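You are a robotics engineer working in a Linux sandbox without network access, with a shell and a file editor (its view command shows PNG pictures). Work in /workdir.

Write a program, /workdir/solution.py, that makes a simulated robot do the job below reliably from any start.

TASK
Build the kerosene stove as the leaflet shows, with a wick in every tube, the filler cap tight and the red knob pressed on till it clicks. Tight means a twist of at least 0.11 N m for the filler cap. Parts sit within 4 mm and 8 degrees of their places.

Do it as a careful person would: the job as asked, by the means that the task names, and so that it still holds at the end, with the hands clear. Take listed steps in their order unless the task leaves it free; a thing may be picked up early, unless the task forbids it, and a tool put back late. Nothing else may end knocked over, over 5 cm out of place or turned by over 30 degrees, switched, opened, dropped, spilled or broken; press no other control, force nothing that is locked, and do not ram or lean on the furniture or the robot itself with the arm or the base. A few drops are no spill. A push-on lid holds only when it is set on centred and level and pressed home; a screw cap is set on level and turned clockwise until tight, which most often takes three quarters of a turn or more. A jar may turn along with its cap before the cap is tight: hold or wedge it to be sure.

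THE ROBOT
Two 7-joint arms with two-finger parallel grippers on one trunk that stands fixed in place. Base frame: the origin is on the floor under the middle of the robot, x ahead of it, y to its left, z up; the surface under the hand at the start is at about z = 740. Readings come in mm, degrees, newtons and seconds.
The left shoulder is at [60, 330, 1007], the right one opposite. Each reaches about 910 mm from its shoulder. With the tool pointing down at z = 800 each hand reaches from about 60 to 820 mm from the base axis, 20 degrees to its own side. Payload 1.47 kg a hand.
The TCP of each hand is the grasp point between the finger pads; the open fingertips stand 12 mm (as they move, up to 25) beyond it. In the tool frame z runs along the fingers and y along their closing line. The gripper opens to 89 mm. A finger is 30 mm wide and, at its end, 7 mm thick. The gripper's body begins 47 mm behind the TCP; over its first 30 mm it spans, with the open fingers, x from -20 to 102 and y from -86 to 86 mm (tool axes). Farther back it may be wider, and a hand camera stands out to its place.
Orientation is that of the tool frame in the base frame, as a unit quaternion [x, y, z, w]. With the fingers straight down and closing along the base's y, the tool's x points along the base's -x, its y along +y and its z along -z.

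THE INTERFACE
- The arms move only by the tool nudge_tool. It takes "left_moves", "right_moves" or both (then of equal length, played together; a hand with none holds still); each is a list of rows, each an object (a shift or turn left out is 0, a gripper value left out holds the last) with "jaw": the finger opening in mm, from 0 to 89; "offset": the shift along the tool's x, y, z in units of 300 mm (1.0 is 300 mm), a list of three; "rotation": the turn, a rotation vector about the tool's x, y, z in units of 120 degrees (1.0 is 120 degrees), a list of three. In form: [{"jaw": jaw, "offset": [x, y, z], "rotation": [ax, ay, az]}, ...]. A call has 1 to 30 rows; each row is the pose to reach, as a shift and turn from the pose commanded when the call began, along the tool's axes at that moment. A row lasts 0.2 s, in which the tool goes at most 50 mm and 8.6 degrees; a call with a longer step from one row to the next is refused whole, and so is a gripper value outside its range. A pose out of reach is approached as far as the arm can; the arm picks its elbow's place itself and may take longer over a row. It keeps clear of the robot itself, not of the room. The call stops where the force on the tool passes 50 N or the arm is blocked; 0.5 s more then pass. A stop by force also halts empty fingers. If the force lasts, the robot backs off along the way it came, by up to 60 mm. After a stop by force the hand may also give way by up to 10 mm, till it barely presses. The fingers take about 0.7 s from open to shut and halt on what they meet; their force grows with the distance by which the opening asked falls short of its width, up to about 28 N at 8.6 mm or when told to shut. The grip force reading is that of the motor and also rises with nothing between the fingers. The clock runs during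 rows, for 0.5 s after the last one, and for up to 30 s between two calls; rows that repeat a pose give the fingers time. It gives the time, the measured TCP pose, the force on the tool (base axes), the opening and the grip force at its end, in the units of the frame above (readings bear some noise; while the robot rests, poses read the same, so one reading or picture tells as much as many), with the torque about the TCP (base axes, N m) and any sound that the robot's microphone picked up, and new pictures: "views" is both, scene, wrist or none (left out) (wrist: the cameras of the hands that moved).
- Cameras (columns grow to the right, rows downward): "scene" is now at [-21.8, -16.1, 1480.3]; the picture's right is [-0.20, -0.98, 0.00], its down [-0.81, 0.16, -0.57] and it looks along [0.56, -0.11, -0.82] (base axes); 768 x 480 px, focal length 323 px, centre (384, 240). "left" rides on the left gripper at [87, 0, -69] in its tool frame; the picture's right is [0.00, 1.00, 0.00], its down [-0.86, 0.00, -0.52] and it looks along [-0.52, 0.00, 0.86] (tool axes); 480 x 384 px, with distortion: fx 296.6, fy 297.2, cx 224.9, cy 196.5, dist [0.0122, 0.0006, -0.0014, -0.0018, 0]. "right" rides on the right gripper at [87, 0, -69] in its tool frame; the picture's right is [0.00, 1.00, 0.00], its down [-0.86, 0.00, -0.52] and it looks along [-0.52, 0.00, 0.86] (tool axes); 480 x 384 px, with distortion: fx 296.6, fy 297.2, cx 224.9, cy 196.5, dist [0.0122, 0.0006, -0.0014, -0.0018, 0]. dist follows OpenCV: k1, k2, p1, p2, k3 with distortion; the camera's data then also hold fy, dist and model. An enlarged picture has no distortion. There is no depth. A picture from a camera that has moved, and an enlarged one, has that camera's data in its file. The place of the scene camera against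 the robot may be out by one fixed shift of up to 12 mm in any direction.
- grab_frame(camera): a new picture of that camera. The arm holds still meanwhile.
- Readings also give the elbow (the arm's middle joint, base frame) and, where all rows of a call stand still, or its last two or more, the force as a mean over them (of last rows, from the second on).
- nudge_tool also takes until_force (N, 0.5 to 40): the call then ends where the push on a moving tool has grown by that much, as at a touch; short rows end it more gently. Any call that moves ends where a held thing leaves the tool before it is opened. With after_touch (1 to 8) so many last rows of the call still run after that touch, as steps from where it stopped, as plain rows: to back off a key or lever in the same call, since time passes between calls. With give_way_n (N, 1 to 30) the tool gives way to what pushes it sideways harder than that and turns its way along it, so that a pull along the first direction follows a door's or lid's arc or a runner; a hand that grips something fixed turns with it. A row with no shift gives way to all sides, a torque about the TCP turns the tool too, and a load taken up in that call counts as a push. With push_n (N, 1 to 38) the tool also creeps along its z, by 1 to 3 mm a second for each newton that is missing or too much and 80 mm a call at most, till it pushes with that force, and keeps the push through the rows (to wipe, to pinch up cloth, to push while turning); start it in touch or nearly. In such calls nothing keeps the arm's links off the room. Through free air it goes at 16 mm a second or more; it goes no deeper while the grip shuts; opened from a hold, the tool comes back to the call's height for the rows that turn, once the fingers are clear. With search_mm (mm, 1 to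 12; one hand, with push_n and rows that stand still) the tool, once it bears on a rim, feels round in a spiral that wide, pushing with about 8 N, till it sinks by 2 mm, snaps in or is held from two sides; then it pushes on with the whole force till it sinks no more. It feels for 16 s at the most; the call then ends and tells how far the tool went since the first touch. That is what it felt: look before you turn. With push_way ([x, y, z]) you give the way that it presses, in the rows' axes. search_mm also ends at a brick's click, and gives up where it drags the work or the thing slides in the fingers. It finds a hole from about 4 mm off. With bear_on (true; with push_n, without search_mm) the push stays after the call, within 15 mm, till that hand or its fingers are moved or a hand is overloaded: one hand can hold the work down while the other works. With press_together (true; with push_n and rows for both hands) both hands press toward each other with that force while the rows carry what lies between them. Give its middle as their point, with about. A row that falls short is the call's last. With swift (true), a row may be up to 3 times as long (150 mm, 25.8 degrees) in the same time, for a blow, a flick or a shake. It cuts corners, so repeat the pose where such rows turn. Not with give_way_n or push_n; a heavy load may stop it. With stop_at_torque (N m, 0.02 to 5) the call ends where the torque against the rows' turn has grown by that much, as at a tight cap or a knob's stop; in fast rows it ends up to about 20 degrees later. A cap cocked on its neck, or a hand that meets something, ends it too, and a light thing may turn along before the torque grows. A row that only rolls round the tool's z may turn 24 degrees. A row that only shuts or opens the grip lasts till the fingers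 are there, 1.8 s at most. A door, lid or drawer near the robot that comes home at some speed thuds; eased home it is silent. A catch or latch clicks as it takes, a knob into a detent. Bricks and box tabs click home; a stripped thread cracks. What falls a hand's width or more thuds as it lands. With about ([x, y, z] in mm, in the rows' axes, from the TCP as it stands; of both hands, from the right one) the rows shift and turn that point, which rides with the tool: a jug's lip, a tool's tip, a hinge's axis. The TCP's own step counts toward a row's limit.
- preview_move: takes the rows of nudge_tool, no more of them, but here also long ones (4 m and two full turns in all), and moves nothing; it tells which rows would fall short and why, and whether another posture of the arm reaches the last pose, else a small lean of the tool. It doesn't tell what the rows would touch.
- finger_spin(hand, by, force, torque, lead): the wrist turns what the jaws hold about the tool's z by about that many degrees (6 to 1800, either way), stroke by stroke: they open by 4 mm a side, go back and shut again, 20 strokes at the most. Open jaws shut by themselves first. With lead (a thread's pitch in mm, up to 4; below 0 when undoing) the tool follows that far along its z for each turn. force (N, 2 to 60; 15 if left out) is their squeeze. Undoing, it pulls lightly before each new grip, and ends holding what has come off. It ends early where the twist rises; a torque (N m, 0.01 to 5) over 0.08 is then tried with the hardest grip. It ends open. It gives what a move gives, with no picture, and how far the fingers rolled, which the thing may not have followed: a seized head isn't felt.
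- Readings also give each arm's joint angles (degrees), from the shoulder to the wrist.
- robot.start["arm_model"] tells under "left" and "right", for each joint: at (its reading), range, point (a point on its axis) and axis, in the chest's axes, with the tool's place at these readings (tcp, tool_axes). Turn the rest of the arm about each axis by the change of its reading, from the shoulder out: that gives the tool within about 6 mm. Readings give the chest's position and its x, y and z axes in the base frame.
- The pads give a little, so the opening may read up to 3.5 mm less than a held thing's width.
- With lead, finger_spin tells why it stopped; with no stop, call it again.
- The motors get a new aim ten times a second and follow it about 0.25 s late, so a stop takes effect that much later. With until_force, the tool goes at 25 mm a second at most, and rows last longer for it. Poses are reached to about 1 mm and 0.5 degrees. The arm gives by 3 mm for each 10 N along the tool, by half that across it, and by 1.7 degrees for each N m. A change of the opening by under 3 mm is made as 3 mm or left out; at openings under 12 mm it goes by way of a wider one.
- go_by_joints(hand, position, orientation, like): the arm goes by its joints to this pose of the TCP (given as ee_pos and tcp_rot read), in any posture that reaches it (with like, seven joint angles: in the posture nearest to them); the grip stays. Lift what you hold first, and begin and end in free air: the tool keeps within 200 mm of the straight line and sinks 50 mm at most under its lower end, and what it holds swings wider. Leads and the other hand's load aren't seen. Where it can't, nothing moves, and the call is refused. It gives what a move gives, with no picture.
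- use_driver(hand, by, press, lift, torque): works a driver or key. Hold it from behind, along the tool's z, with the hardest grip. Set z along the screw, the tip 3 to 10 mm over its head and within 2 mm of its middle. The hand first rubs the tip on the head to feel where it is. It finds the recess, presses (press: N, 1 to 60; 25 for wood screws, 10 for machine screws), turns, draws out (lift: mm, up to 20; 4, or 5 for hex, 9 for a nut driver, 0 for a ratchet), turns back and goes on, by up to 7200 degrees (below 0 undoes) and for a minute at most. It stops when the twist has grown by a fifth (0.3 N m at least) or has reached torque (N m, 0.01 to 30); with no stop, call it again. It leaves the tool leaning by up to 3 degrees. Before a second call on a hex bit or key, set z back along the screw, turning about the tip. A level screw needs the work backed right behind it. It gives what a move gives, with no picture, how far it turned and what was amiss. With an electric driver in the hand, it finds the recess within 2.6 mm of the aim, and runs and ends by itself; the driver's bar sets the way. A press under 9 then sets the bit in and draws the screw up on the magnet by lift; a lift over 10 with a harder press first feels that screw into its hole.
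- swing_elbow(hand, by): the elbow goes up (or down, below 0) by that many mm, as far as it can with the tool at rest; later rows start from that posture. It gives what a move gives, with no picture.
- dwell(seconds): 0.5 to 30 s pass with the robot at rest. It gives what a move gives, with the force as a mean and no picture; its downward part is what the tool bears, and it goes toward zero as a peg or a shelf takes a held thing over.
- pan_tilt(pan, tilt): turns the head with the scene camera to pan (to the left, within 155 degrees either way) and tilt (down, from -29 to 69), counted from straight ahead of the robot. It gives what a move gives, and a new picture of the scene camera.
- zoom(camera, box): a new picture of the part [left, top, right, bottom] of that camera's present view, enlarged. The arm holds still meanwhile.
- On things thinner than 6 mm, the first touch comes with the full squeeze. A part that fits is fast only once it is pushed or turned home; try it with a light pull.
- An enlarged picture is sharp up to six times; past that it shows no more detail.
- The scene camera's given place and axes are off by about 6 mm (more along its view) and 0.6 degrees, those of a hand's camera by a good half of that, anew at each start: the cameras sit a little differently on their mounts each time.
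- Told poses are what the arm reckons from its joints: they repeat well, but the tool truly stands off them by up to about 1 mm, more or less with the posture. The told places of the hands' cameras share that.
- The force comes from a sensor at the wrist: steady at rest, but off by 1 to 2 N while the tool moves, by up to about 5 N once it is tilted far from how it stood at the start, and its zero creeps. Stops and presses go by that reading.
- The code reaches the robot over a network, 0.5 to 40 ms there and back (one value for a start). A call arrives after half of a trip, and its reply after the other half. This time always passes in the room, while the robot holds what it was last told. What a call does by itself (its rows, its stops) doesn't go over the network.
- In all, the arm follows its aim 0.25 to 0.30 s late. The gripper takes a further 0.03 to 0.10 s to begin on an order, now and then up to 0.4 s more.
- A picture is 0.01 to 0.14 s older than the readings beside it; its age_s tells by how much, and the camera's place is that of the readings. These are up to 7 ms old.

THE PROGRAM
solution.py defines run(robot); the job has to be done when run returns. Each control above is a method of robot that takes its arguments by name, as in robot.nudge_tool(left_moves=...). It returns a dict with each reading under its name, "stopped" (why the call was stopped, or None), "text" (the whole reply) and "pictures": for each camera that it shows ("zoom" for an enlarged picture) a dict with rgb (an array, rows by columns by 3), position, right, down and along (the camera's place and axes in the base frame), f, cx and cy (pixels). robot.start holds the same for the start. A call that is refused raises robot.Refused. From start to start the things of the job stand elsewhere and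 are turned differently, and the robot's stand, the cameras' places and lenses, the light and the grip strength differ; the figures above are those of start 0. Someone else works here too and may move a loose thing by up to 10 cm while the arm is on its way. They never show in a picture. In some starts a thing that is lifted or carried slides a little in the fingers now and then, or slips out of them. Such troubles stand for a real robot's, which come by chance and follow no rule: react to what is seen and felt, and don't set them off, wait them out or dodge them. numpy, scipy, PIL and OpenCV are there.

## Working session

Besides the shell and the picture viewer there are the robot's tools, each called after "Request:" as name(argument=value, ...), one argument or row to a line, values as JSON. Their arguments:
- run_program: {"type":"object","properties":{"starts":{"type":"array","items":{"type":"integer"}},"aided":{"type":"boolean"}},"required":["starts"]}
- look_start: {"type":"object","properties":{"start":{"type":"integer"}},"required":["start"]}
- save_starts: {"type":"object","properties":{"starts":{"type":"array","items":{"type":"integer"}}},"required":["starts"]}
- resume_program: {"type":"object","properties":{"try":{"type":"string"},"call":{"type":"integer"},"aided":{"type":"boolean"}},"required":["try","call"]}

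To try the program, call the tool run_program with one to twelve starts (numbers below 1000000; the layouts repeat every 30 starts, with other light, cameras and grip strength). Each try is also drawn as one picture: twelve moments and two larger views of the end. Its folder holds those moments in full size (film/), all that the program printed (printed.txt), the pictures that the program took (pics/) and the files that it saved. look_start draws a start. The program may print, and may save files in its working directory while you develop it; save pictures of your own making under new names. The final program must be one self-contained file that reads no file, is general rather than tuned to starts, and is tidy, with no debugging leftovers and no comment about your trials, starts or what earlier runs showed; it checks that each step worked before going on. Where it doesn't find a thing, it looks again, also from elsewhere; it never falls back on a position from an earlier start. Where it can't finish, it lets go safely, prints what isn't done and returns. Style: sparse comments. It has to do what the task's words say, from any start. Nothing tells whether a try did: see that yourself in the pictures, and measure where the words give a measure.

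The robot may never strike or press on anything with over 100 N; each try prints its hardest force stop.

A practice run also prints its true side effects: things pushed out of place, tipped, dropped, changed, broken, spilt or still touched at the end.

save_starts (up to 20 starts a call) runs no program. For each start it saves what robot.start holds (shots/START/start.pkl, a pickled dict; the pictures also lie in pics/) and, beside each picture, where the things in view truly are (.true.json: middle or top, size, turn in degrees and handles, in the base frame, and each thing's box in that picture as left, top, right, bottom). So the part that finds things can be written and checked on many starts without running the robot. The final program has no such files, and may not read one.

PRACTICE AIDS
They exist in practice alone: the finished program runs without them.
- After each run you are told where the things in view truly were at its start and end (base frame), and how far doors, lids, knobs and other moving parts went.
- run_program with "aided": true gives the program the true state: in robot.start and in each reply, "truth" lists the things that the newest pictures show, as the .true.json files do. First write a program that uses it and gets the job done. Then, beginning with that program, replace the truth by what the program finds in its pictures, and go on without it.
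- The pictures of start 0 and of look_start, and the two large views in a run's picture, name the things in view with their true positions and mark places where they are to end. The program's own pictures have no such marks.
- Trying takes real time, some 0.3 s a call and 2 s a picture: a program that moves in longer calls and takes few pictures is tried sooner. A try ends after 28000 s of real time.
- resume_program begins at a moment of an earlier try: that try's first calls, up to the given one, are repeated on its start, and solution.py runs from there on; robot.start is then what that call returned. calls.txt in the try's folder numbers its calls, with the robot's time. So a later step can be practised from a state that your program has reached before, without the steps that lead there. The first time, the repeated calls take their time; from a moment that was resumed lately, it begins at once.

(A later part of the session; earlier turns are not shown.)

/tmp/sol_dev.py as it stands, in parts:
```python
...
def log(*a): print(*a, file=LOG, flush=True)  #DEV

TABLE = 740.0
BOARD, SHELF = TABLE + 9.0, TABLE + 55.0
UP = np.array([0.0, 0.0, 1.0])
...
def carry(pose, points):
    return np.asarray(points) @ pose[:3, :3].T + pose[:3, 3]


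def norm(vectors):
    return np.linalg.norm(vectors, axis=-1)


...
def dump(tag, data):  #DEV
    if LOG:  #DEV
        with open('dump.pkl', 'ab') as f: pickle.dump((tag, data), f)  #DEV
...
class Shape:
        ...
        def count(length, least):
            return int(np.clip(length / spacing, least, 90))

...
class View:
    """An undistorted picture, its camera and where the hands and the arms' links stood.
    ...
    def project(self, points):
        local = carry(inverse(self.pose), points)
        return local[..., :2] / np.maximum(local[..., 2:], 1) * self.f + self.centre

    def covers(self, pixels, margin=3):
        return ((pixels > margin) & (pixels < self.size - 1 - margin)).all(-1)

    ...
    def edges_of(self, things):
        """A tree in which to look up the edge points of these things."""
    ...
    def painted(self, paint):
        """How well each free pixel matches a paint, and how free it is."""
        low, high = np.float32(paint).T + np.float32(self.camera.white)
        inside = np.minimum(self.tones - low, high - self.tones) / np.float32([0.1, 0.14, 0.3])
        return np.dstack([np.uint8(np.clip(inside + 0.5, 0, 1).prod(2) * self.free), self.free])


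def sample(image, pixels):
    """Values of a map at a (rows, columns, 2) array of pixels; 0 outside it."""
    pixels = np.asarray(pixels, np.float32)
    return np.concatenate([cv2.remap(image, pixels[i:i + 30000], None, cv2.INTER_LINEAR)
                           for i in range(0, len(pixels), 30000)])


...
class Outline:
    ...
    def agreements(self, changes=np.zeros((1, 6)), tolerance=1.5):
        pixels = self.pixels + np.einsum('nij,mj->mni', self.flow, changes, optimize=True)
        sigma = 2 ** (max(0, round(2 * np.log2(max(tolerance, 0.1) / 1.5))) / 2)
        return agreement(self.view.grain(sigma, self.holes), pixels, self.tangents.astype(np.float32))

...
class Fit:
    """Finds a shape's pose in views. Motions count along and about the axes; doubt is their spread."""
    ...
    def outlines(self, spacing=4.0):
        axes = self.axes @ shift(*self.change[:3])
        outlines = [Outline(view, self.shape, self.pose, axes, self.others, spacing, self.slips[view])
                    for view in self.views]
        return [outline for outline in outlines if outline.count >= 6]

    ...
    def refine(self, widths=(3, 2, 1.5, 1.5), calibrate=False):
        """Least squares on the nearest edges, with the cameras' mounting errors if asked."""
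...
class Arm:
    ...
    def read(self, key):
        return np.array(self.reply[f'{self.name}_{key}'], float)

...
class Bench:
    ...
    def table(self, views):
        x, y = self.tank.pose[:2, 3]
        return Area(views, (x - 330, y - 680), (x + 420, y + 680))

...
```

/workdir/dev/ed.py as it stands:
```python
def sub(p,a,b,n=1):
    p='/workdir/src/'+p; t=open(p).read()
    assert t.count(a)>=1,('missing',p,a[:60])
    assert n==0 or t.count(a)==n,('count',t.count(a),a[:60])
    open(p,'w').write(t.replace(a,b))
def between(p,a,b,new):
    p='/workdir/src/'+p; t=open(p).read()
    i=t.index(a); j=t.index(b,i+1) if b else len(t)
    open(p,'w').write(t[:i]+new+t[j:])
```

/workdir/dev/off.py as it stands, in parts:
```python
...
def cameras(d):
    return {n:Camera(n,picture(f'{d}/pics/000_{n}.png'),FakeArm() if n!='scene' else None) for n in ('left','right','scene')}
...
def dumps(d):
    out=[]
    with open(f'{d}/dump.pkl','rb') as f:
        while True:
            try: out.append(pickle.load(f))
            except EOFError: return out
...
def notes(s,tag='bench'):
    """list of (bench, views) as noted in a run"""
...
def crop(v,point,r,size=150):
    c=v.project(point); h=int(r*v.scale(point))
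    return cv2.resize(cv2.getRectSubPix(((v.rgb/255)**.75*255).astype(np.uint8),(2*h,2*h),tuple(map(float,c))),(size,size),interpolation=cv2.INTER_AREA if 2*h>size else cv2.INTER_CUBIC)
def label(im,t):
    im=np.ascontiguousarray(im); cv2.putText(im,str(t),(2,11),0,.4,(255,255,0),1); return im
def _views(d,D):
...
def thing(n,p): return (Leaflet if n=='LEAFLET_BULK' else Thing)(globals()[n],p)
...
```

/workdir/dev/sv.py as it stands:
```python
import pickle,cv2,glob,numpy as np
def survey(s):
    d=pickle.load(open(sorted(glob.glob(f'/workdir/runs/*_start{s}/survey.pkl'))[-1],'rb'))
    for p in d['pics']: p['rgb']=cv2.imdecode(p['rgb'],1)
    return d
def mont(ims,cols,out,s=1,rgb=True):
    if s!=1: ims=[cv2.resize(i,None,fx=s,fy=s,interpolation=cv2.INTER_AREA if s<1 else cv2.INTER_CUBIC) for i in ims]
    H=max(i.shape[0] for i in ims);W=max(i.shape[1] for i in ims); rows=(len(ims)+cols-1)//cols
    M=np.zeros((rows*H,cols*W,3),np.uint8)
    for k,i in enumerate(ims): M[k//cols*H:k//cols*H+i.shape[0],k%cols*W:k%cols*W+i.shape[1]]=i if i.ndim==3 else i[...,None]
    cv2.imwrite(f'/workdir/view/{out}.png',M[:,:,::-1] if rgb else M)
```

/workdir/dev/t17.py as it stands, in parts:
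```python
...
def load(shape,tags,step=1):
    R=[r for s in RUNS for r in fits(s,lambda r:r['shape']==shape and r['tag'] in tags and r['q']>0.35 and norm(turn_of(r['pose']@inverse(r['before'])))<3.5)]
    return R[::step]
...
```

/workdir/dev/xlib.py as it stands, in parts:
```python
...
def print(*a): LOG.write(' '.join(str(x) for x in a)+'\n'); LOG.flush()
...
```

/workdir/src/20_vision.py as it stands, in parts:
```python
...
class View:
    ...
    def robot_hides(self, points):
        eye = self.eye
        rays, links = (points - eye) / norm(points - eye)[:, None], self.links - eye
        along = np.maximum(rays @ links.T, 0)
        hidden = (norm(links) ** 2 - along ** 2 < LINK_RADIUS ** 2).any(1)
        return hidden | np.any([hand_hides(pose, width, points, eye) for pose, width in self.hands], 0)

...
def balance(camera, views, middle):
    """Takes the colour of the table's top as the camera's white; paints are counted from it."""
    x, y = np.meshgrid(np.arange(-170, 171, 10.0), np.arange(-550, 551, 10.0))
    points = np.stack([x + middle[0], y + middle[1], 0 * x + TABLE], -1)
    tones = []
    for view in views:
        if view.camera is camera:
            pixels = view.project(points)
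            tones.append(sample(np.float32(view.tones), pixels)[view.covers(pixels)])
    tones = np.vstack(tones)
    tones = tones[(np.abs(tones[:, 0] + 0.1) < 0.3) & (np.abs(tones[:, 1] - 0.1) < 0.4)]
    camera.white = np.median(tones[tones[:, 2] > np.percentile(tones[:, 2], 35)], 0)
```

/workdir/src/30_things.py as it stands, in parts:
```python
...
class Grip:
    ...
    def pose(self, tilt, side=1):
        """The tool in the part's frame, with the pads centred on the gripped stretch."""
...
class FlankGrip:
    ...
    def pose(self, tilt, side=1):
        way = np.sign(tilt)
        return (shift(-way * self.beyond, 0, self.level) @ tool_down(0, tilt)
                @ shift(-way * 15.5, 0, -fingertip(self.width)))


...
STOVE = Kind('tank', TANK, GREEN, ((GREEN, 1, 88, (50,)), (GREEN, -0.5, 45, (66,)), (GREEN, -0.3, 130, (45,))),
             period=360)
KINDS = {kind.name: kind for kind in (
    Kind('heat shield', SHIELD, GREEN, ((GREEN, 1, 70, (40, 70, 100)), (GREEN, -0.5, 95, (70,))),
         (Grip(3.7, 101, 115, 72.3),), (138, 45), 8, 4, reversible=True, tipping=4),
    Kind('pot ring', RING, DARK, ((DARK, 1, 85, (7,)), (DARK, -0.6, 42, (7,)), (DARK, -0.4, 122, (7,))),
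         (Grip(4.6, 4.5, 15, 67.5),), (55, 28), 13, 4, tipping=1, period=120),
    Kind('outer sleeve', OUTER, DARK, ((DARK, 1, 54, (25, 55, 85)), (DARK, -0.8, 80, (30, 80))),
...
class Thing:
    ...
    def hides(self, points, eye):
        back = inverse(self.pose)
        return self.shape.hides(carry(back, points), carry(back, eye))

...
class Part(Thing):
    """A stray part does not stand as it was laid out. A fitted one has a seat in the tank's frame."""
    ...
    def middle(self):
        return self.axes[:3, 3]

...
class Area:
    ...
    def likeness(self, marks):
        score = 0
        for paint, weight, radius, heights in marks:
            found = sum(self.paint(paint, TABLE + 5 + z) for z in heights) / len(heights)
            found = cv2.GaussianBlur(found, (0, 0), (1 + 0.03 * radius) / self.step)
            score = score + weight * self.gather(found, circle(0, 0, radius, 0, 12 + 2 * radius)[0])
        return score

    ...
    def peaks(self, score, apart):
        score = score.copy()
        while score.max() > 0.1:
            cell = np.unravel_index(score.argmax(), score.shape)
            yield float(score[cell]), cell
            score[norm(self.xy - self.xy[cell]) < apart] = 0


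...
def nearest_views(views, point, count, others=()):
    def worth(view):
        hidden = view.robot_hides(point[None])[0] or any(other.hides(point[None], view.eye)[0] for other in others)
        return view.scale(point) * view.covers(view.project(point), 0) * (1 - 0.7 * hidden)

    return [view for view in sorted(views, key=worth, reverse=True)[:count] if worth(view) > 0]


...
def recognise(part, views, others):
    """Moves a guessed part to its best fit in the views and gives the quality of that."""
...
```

View /workdir/view/a.png

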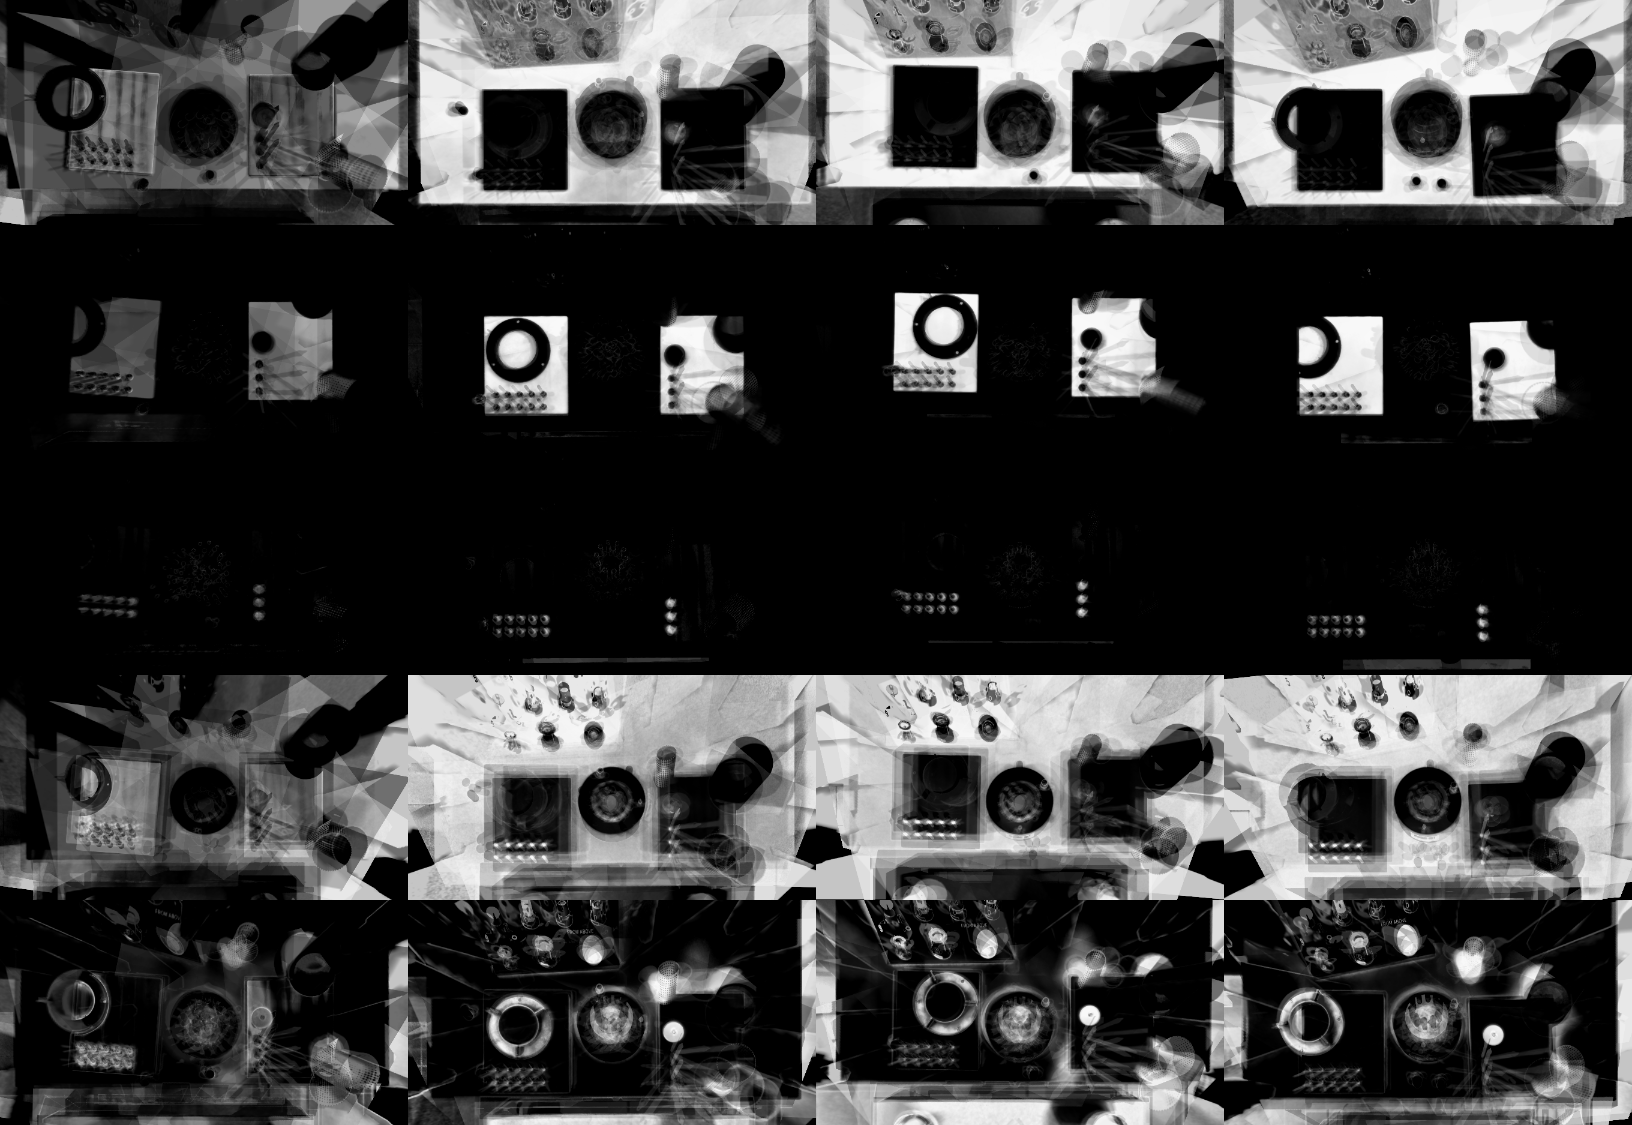

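```bash
cd /workdir && cat > dev/t41.py <<'E'
exec(open('/workdir/dev/off.py').read())
def tones_of(camera,views,middle):
    x, y = np.meshgrid(np.arange(-170, 171, 10.0), np.arange(-550, 551, 10.0))
    points = np.stack([x + middle[0], y + middle[1], 0 * x + TABLE], -1)
    tones = []
    for view in views:
        if view.camera is camera:
            pixels = view.project(points)
            tones.append(sample(np.float32(view.tones), pixels)[view.covers(pixels)])
    return np.vstack(tones)
out={}
for d in sorted(glob.glob('runs/02[1-368]_*')):
    try: b,vs=next(notes(d[5:]))
    except Exception as e: print(d,e); continue
    for k,c in b.cameras.items(): out[d[5:],k]=tones_of(c,vs,b.tank.pose[:3,3])[::3].astype(np.float16)
pickle.dump(out,open('/tmp/tones.pkl','wb'))
E
timeout 550 python3 dev/t41.py; cat > dev/t42.py <<'E'
import pickle,numpy as np,cv2
T=pickle.load(open('/tmp/tones.pkl','rb'))
ims=[]
for (d,k),t in T.items():
    t=np.float32(t)
    t=t[(np.abs(t[:,0]+.1)<.3)&(np.abs(t[:,1]-.1)<.4)]
    t=t[t[:,2]>np.percentile(t[:,2],35)]
    old=np.median(t,0)
    new=np.percentile(t[:,0],12)
    for _ in range(4): w=np.median(t[np.abs(t[:,0]-new)<0.05],0); new=w[0]
    h=np.histogram(t[:,0],np.arange(-.4,.2,.005))[0]
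    im=np.zeros((60,120,3),np.uint8)
    for i,v in enumerate(h): im[60-int(48*v/h.max()):,i]=200
    im[:,int((old[0]+.4)/.005)]=(0,0,255); im[:30,int((w[0]+.4)/.005)]=(0,255,0)
    cv2.putText(im,d[9:]+k[0],(0,10),0,.35,(0,255,255)); ims.append(np.pad(im,((1,1),(1,1),(0,0)),constant_values=80))
    if np.abs(w-old).max()>0.04: print(d,k,old.round(2),w.round(2))
while len(ims)%12: ims.append(0*ims[0])
cv2.imwrite('view/a.png',np.vstack([np.hstack(ims[i:i+12]) for i in range(0,len(ims),12)]))
E
python3 dev/t42.py
```

```text
021_start84 right [-0.01  0.12 -0.46] [-0.02  0.11 -0.38]
021_start85 left [-0.06  0.1  -0.32] [-0.09  0.07 -0.22]
021_start85 right [-0.06  0.12 -0.54] [-0.08  0.07 -0.42]
021_start87 right [-0.06  0.09 -0.44] [-0.09  0.05 -0.34]
021_start88 left [-0.04  0.12 -0.45] [-0.1   0.07 -0.33]
021_start88 right [-0.07  0.1  -0.34] [-0.09  0.05 -0.26]
021_start89 right [-0.04  0.13 -0.44] [-0.09  0.08 -0.34]
021_start99 left [-0.06  0.13 -0.31] [-0.09  0.09 -0.2 ]
021_start99 right [-0.07  0.13 -0.34] [-0.11  0.08 -0.24]
022_start114 left [ 0.09  0.22 -0.31] [-0.12  0.05 -0.23]
022_start114 right [ 0.03  0.15 -0.32] [-0.07  0.06 -0.29]
022_start117 left [-0.07  0.12 -0.36] [-0.07  0.1  -0.31]
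022_start117 right [-0.05  0.12 -0.49] [-0.05  0.11 -0.43]
022_start120 left [-0.03  0.1  -0.48] [-0.11  0.04 -0.36]
022_start120 right [-0.    0.16 -0.42] [-0.12  0.06 -0.32]
022_start121 right [-0.14  0.08 -0.56] [-0.15  0.04 -0.43]
022_start122 left [-0.03  0.11 -0.42] [-0.11  0.05 -0.33]
022_start122 right [-0.03  0.11 -0.52] [-0.04  0.1  -0.4 ]
022_start122 scene [-0.04  0.1  -0.35] [-0.09  0.07 -0.33]
022_start123 right [-0.04  0.12 -0.62] [-0.05  0.1  -0.54]
022_start129 left [-0.05  0.1  -0.31] [-0.06  0.08 -0.26]
022_start129 right [-0.07  0.13 -0.41] [-0.08  0.09 -0.34]
022_start129 scene [-0.08  0.05 -0.18] [-0.09  0.05 -0.14]
022_start131 left [-0.06  0.09 -0.34] [-0.06  0.08 -0.29]
022_start131 right [-0.06  0.08 -0.24] [-0.06  0.07 -0.19]
023_start124 left [-0.06  0.14 -0.3 ] [-0.07  0.1  -0.21]
023_start124 right [-0.    0.15 -0.45] [-0.    0.15 -0.33]
023_start125 left [-0.03  0.15 -0.46] [-0.05  0.14 -0.41]
023_start125 right [-0.05  0.14 -0.5 ] [-0.05  0.12 -0.45]
023_start126 right [ 0.    0.12 -0.43] [-0.    0.11 -0.3 ]
023_start127 right [-0.09  0.1  -0.51] [-0.11  0.06 -0.41]
023_start127 scene [-0.1   0.03 -0.38] [-0.11  0.02 -0.33]
023_start128 left [-0.04  0.13 -0.38] [-0.09  0.08 -0.28]
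023_start128 right [-0.03  0.14 -0.44] [-0.09  0.08 -0.29]
023_start130 left [ 0.01  0.14 -0.37] [-0.11  0.05 -0.23]
023_start130 right [ 0.04  0.15 -0.43] [-0.1   0.04 -0.34]
023_start130 scene [-0.11  0.06 -0.42] [-0.14  0.03 -0.33]
023_start132 left [-0.05  0.09 -0.32] [-0.07  0.06 -0.22]
023_start132 right [-0.03  0.11 -0.27] [-0.03  0.1  -0.19]
023_start133 right [-0.06  0.13 -0.56] [-0.07  0.11 -0.49]
026_start170 left [-0.03  0.1  -0.38] [-0.08  0.06 -0.27]
026_start170 right [-0.05  0.12 -0.37] [-0.07  0.08 -0.26]
026_start171 left [-0.02  0.09 -0.35] [-0.03  0.08 -0.29]
026_start171 right [-0.04  0.11 -0.39] [-0.04  0.09 -0.33]
026_start172 left [-0.06  0.08 -0.34] [-0.09  0.06 -0.23]
026_start172 right [-0.04  0.1  -0.32] [-0.05  0.09 -0.22]
026_start173 left [-0.08  0.08 -0.4 ] [-0.08  0.07 -0.36]
026_start173 right [-0.09  0.09 -0.56] [-0.09  0.06 -0.48]
028_start144 left [ 0.09  0.19 -0.43] [-0.11  0.05 -0.32]
028_start144 scene [ 0.12  0.33 -0.46] [-0.13  0.04 -0.35]
028_start145 left [-0.11  0.14 -0.55] [-0.13  0.1  -0.42]
028_start145 right [-0.06  0.16 -0.57] [-0.09  0.11 -0.42]
028_start146 left [-0.06  0.12 -0.18] [-0.08  0.09 -0.09]
028_start147 left [-0.07  0.1  -0.4 ] [-0.07  0.08 -0.36]
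028_start147 right [-0.08  0.13 -0.52] [-0.09  0.1  -0.43]
028_start148 left [-0.06  0.1  -0.39] [-0.06  0.08 -0.34]
028_start148 right [-0.06  0.11 -0.43] [-0.06  0.08 -0.39]
028_start148 scene [-0.08  0.08 -0.38] [-0.08  0.06 -0.33]
028_start150 left [-0.05  0.12 -0.33] [-0.05  0.1  -0.28]
028_start150 right [-0.02  0.11 -0.42] [-0.02  0.11 -0.3 ]
028_start151 left [-0.    0.17 -0.54] [-0.    0.17 -0.49]
028_start151 right [-0.05  0.17 -0.54] [-0.06  0.16 -0.47]
028_start152 left [-0.06  0.11 -0.33] [-0.06  0.1  -0.28]
028_start152 right [-0.02  0.14 -0.59] [-0.02  0.13 -0.47]
028_start159 right [-0.03  0.09 -0.52] [-0.03  0.08 -0.4 ]
028_start159 scene [-0.1   0.05 -0.24] [-0.1   0.05 -0.17]
```

View /workdir/view/a.png

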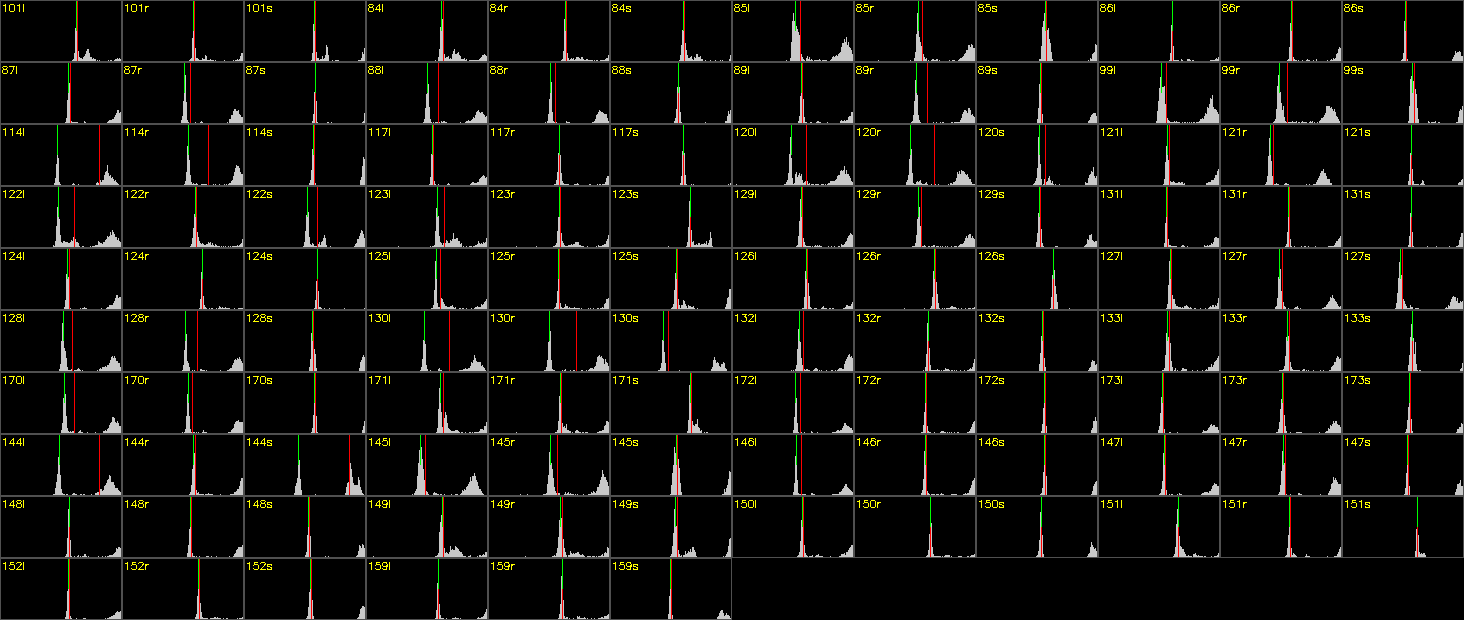

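```bash
cd /workdir && python3 - <<'E'
import sys; sys.path.insert(0,'dev')
from ed import *
sub('20_vision.py',"""    camera.white = np.median(tones[tones[:, 2] > np.percentile(tones[:, 2], 35)], 0)
""","""    tones = tones[tones[:, 2] > np.percentile(tones[:, 2], 35)]
    camera.white = np.percentile(tones, 12, 0)
    for _ in range(4):
        camera.white = np.median(tones[np.abs(tones[:, 0] - camera.white[0]) < 0.05], 0)
""")
sub('20_vision.py','''"""Takes the colour of the table's top as the camera's white; paints are counted from it."""''','''"""Takes the colour of the table's top, the least red of the light ones, as the white from which paints count."""''')
E
cat > dev/t43.py <<'E'
exec(open('/workdir/dev/off.py').read())
out=[]
for d in sorted(glob.glob('runs/02[2368]_*')):
    b,vs=next(notes(d[5:]))
    for c in b.cameras.values(): balance(c,vs,b.tank.pose[:3,3])
    recs=[r for t,r in dumps(d) if t=='fit' and r['tag']=='refit' and r['q']>0.5]
    a=b.table(vs); seen={}
    def take(name,pts,others=()):
        rows=[]
        for v in vs:
            px=v.project(pts); ok=v.covers(px)&~v.robot_hides(pts)
            if ok.any(): rows.append(sample(np.float32(v.tones),px[None])[0][ok]-v.camera.white)
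        if rows: out.append((d[9:],name,np.vstack(rows).astype(np.float16)))
    line=[]
    for kind in KINDS.values():
        mine=[r for r in recs if (r['shape'] and globals()[r['shape']] is kind.shape) or (r['shape'] is None and kind.holder is not None and abs(r['axes'][2,3]-BOARD-kind.height/2)<4)][:kind.count]
        if not mine: continue
        xy=np.array([r['axes'][:2,3] for r in mine])
        sc=a.likeness(kind.marks)
        dist=norm(a.xy[:,:,None]-xy).min(-1)
        true=min(sc[norm(a.xy-p)<7+.15*kind.radius].max() for p in xy)
        sc[norm(a.xy-b.tank.pose[:2,3])<STOVE.radius+.6*kind.radius]=0
        sc[dist<8+kind.radius]=0
        rank=sum(l>true for l,c in itertools.islice(a.peaks(sc,8+kind.radius),30))
        line.append('%s %.2f/%.2f%s'%(kind.name[:4],true,sc.max(),'#%d'%rank if rank else ''))
    print(d[14:],' '.join(line),flush=True)
E
timeout 570 python3 dev/t43.py
```

```text
114 heat 0.54/0.40 pot  0.85/0.28 oute 0.52/0.29 inne 0.62/0.45 flam 0.87/0.56 leg 0.63/0.48 wick 0.57/0.55 red  0.95/0.10 fill 0.89/0.12
117 heat 0.52/0.33 pot  0.84/0.36 oute 0.45/0.31 inne 0.64/0.49 flam 0.88/0.54 leg 0.70/0.52 wick 0.53/0.63#2 red  0.90/0.10 fill 0.76/0.14
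120 heat 0.54/0.35 pot  0.89/0.42 oute 0.50/0.32 inne 0.47/0.47 flam 0.92/0.51 leg 0.72/0.48 wick 0.58/0.46 red  0.92/0.23 fill 0.83/0.12
121 heat 0.46/0.26 pot  0.88/0.26 oute 0.40/0.33 inne 0.59/0.50 flam 0.87/0.60 leg 0.72/0.48 wick 0.52/0.64#3 red  0.96/0.08 fill 0.84/0.10
122 heat 0.51/0.34 pot  0.89/0.28 oute 0.49/0.37 inne 0.59/0.50 flam 0.89/0.60 leg 0.70/0.48 wick 0.55/0.68#1 red  0.92/0.11 fill 0.84/0.14
123 heat 0.52/0.33 inne 0.48/0.51#1 flam 0.88/0.55 leg 0.77/0.77#1 wick 0.58/0.64#2 red  0.91/0.10 fill 0.87/0.15
129 red  0.80/0.10 fill 0.00/0.82#4
131 heat 0.54/0.37 pot  0.87/0.27 oute 0.45/0.32 inne 0.57/0.50 leg 0.70/0.46 wick 0.58/0.65#1 red  0.80/0.06 fill 0.71/0.13
124 heat 0.45/0.30 pot  0.91/0.29 oute 0.50/0.35 inne 0.40/0.52#1 flam 0.78/0.67 leg 0.70/0.47 wick 0.57/0.62#1 red  0.93/0.32 fill 0.79/0.20
125 heat 0.50/0.30 pot  0.89/0.31 oute 0.51/0.33 inne 0.56/0.54 flam 0.78/0.62 leg 0.70/0.47 wick 0.56/0.59#1 red  0.91/0.19
126 wick 0.11/0.62#30 red  0.92/0.09 fill 0.91/0.19
127 heat 0.51/0.27 pot  0.86/0.25 oute 0.38/0.31 inne 0.50/0.48 flam 0.86/0.59 leg 0.72/0.48 wick 0.55/0.64#3 red  0.88/0.09 fill 0.84/0.16
128 heat 0.53/0.31 pot  0.89/0.46 oute 0.47/0.33 inne 0.55/0.49 flam 0.86/0.51 leg 0.72/0.50 wick 0.56/0.61#1 red  0.91/0.09 fill 0.79/0.13
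130 wick 0.06/0.59#30 red  0.96/0.10 fill 0.82/0.09
132 heat 0.57/0.38 pot  0.91/0.26 inne 0.60/0.50 flam 0.92/0.65 leg 0.73/0.53 wick 0.60/0.71#4 red  0.60/0.09 fill 0.76/0.17
133 heat 0.53/0.34 pot  0.92/0.26 oute 0.38/0.30 inne 0.52/0.50 flam 0.90/0.53 leg 0.73/0.51 wick 0.58/0.59#1 red  0.94/0.11 fill 0.85/0.15
170 heat 0.55/0.30 pot  0.87/0.44 inne 0.67/0.50 flam 0.90/0.57 leg 0.72/0.47 wick 0.08/0.62#30 red  0.96/0.10 fill 0.73/0.08
171 heat 0.46/0.30 pot  0.04/0.28#26 oute 0.41/0.33 inne 0.42/0.51#1 flam 0.95/0.59 leg 0.74/0.47 wick 0.57/0.53 red  0.88/0.09 fill 0.90/0.16
172 heat 0.53/0.36 pot  0.88/0.27 oute 0.53/0.32 inne 0.62/0.47 flam 0.87/0.52 leg 0.68/0.49 wick 0.52/0.59#1 red  0.60/0.10 fill 0.80/0.17
173 heat 0.59/0.29 pot  0.88/0.30 oute 0.43/0.33 inne 0.59/0.51 flam 0.87/0.64 leg 0.72/0.46 wick 0.50/0.64#4 red  0.90/0.18 fill 0.88/0.16
144 heat 0.53/0.40 pot  0.83/0.28 oute 0.52/0.34 flam 0.85/0.55 leg 0.19/0.73#30 wick 0.60/0.53 red  0.95/0.09 fill 0.89/0.15
145 heat 0.52/0.31 pot  0.85/0.30 oute 0.44/0.31 inne 0.54/0.49 flam 0.90/0.56 leg 0.73/0.48 wick 0.51/0.59#3 red  0.91/0.39 fill 0.77/0.12
146 heat 0.53/0.36 pot  0.89/0.30 oute 0.50/0.31 inne 0.44/0.52#1 flam 0.93/0.72 leg 0.70/0.48 wick 0.54/0.46 red  0.93/0.10 fill 0.65/0.12
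147 heat 0.53/0.33 pot  0.83/0.33 oute 0.46/0.32 inne 0.63/0.49 flam 0.90/0.55 leg 0.70/0.51 wick 0.54/0.65#3 red  0.90/0.10 fill 0.79/0.16
148 heat 0.55/0.33 pot  0.91/0.36 oute 0.42/0.32 inne 0.54/0.51 flam 0.91/0.59 leg 0.72/0.48 wick 0.56/0.52 red  -0.00/0.90#3 fill 0.90/0.12
149 heat 0.52/0.31 pot  0.91/0.31 inne 0.68/0.52 flam 0.91/0.55 leg 0.75/0.46 wick 0.56/0.63#3 red  0.95/0.10 fill 0.95/0.16
150 heat 0.51/0.36 pot  0.91/0.37 oute 0.52/0.31 inne 0.46/0.48#1 flam 0.92/0.51 leg 0.68/0.48 wick 0.58/0.51 red  0.92/0.21 fill 0.81/0.16
151 heat 0.27/0.38#1 pot  0.87/0.26 oute 0.38/0.33 inne 0.58/0.49 flam 0.84/0.58 leg 0.73/0.47 wick 0.50/0.66#3 red  0.96/0.06 fill 0.86/0.19
152 heat 0.54/0.35 pot  0.91/0.33 inne 0.60/0.52 flam 0.91/0.60 leg 0.71/0.48 wick 0.55/0.72#3 red  0.94/0.11 fill 0.83/0.16
159 heat 0.51/0.35 oute 0.48/0.32 flam 0.84/0.66 leg 0.06/0.82#30 wick 0.62/0.68#1 red  0.83/0.08 fill 0.83/0.18
```

```bash
cd /workdir && cat > dev/t44.py <<'E'
exec(open('/workdir/dev/off.py').read())
import re
def painted_share(part,views,others):
    kind=part.kind; total=np.zeros(2)
    pts=carry(part.pose,np.outer(np.linspace(.1,.9,9)*kind.height,UP))
    for v in views:
        shown=np.ones(len(pts),bool)
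        for o in others: shown&=~o.hides(pts,v.eye)
        total+=(sample(v.painted(kind.paint),v.project(pts)[None])[0]*shown[:,None]).sum(0)
    return total[0]/(total[1]+1)
ims=[]
for d in sorted(glob.glob('runs/02[1-68]_*')):
    try: D=dumps(d); view=_views(d,D)
    except Exception: continue
    ex=re.findall(r'examined (.*) q (\S+) \[([^\]]*)\]',open(d+'/log.txt').read())
    cl=[r for t,r in D if t=='close']
    if len(ex)!=len(cl): print('mismatch',d); continue
    for r,(name,q,at) in zip(cl,ex):
        if float(q)<0.42 or name not in('wick','leg'): continue
        vs=[view(*v) for v in r['views']]; others=[thing(*o) for o in r['others'] if o[0]]
        p=Part(KINDS[name],r['pose'],stray=r['stray']); qq=recognise(p,vs,others)
        others=[o for o in others if norm(o.pose[:2,3]-p.middle[:2])<260]
        sh=painted_share(p,vs,others)
        v=nearest_views(vs,p.middle,1,others)
        if v: ims.append((qq,label(crop(v[0],p.middle,p.kind.span+15,120),'%s %.2f %.2f'%(d[14:],qq,sh))))
        View.painted.cache_clear()
ims=[i for q,i in sorted(ims,key=lambda r:r[0])]
mont(ims,12,'a')
E
timeout 570 python3 dev/t44.py | grep -v ways
```

```text
mismatch runs/021_start101
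mismatch runs/021_start84
mismatch runs/021_start85
mismatch runs/021_start86
mismatch runs/021_start87
mismatch runs/021_start88
mismatch runs/021_start89
mismatch runs/021_start99
```

View /workdir/view/a.png

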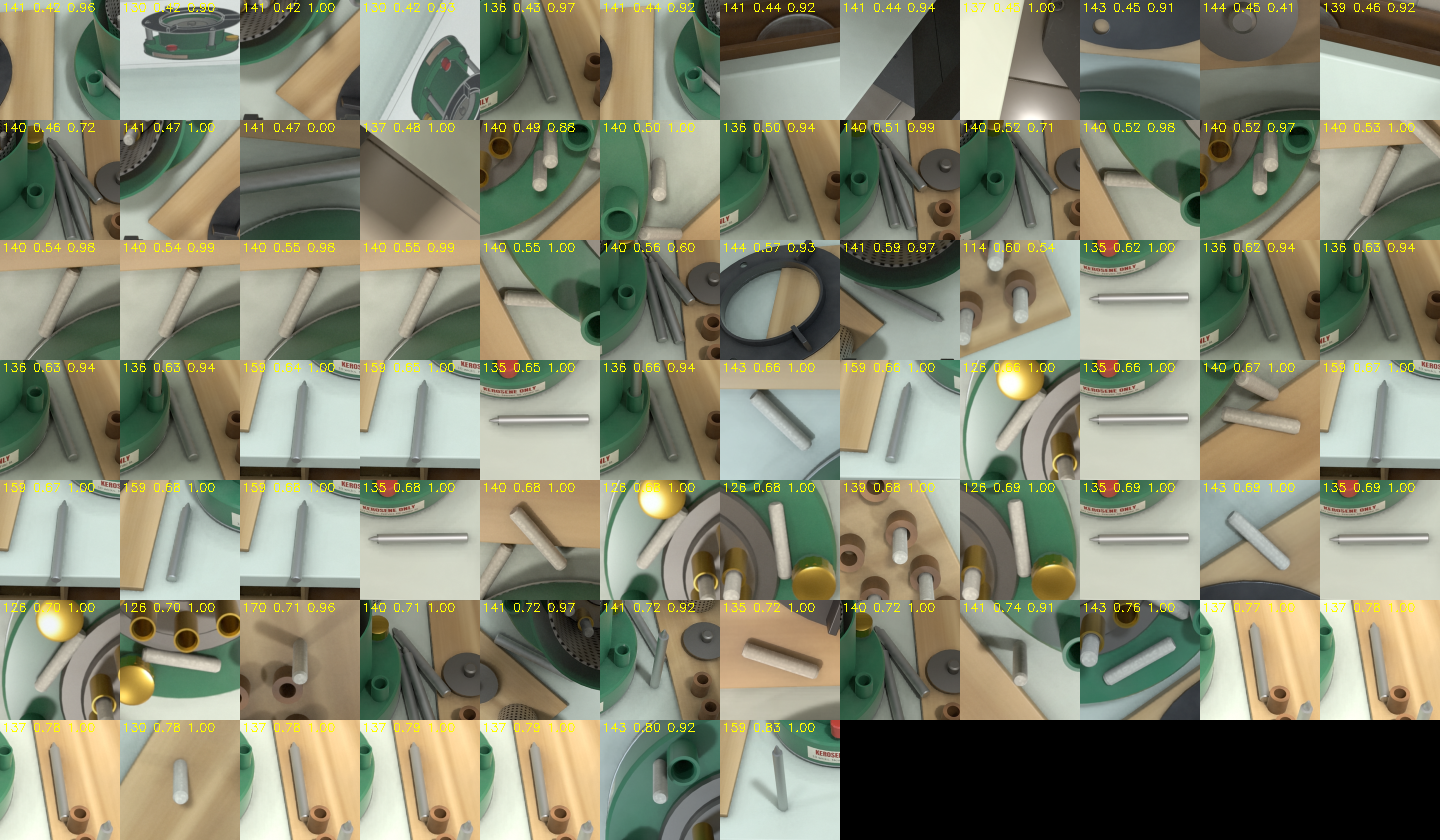

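```bash
cd /workdir && python3 - <<'E'
s=open('dev/t44.py').read()
a=s.index('def painted_share'); b=s.index('ims=[]')
s=s[:a]+'''
def painted_share(fit):
    sides=[]
    for o in fit.outlines():
        foot,top=o.view.project(carry(fit.pose,np.outer([0,50],UP)))
        d=(top-foot)/norm(top-foot); left=(o.pixels-foot)@[d[1],-d[0]]>0
        own=o.view.edges_of(fit.others).query(o.traits,distance_upper_bound=3)[0]>3
        ag=o.agreements()[0]
        sides.append([(ag[own&m].sum()/((own&m).sum()+3)) for m in (left,~left)]+[own.sum()])
    sides=np.array(sides).reshape(-1,3)
    return (sides[:,:2].min(1)@sides[:,2])/(sides[:,2].sum()+1)
LAST=[0]
_q=Fit.quality
def quality(self,*a):
    if not a: LAST[0]=self
    return _q(self,*a)
'''+s[b:]
s=s.replace("sh=painted_share(p,vs,others)","f=Fit(p.shape,p.pose,p.axes,[.5]*5+[0],nearest_views(vs,p.middle,5,others),others).refine(); sh=painted_share(f)").replace("ims.append((qq,","ims.append((sh,").replace("02[1-68]","02[2-68]")
open('dev/t44.py','w').write(s)
E
timeout 570 python3 dev/t44.py | grep -v ways
```

```text
(no output)
```

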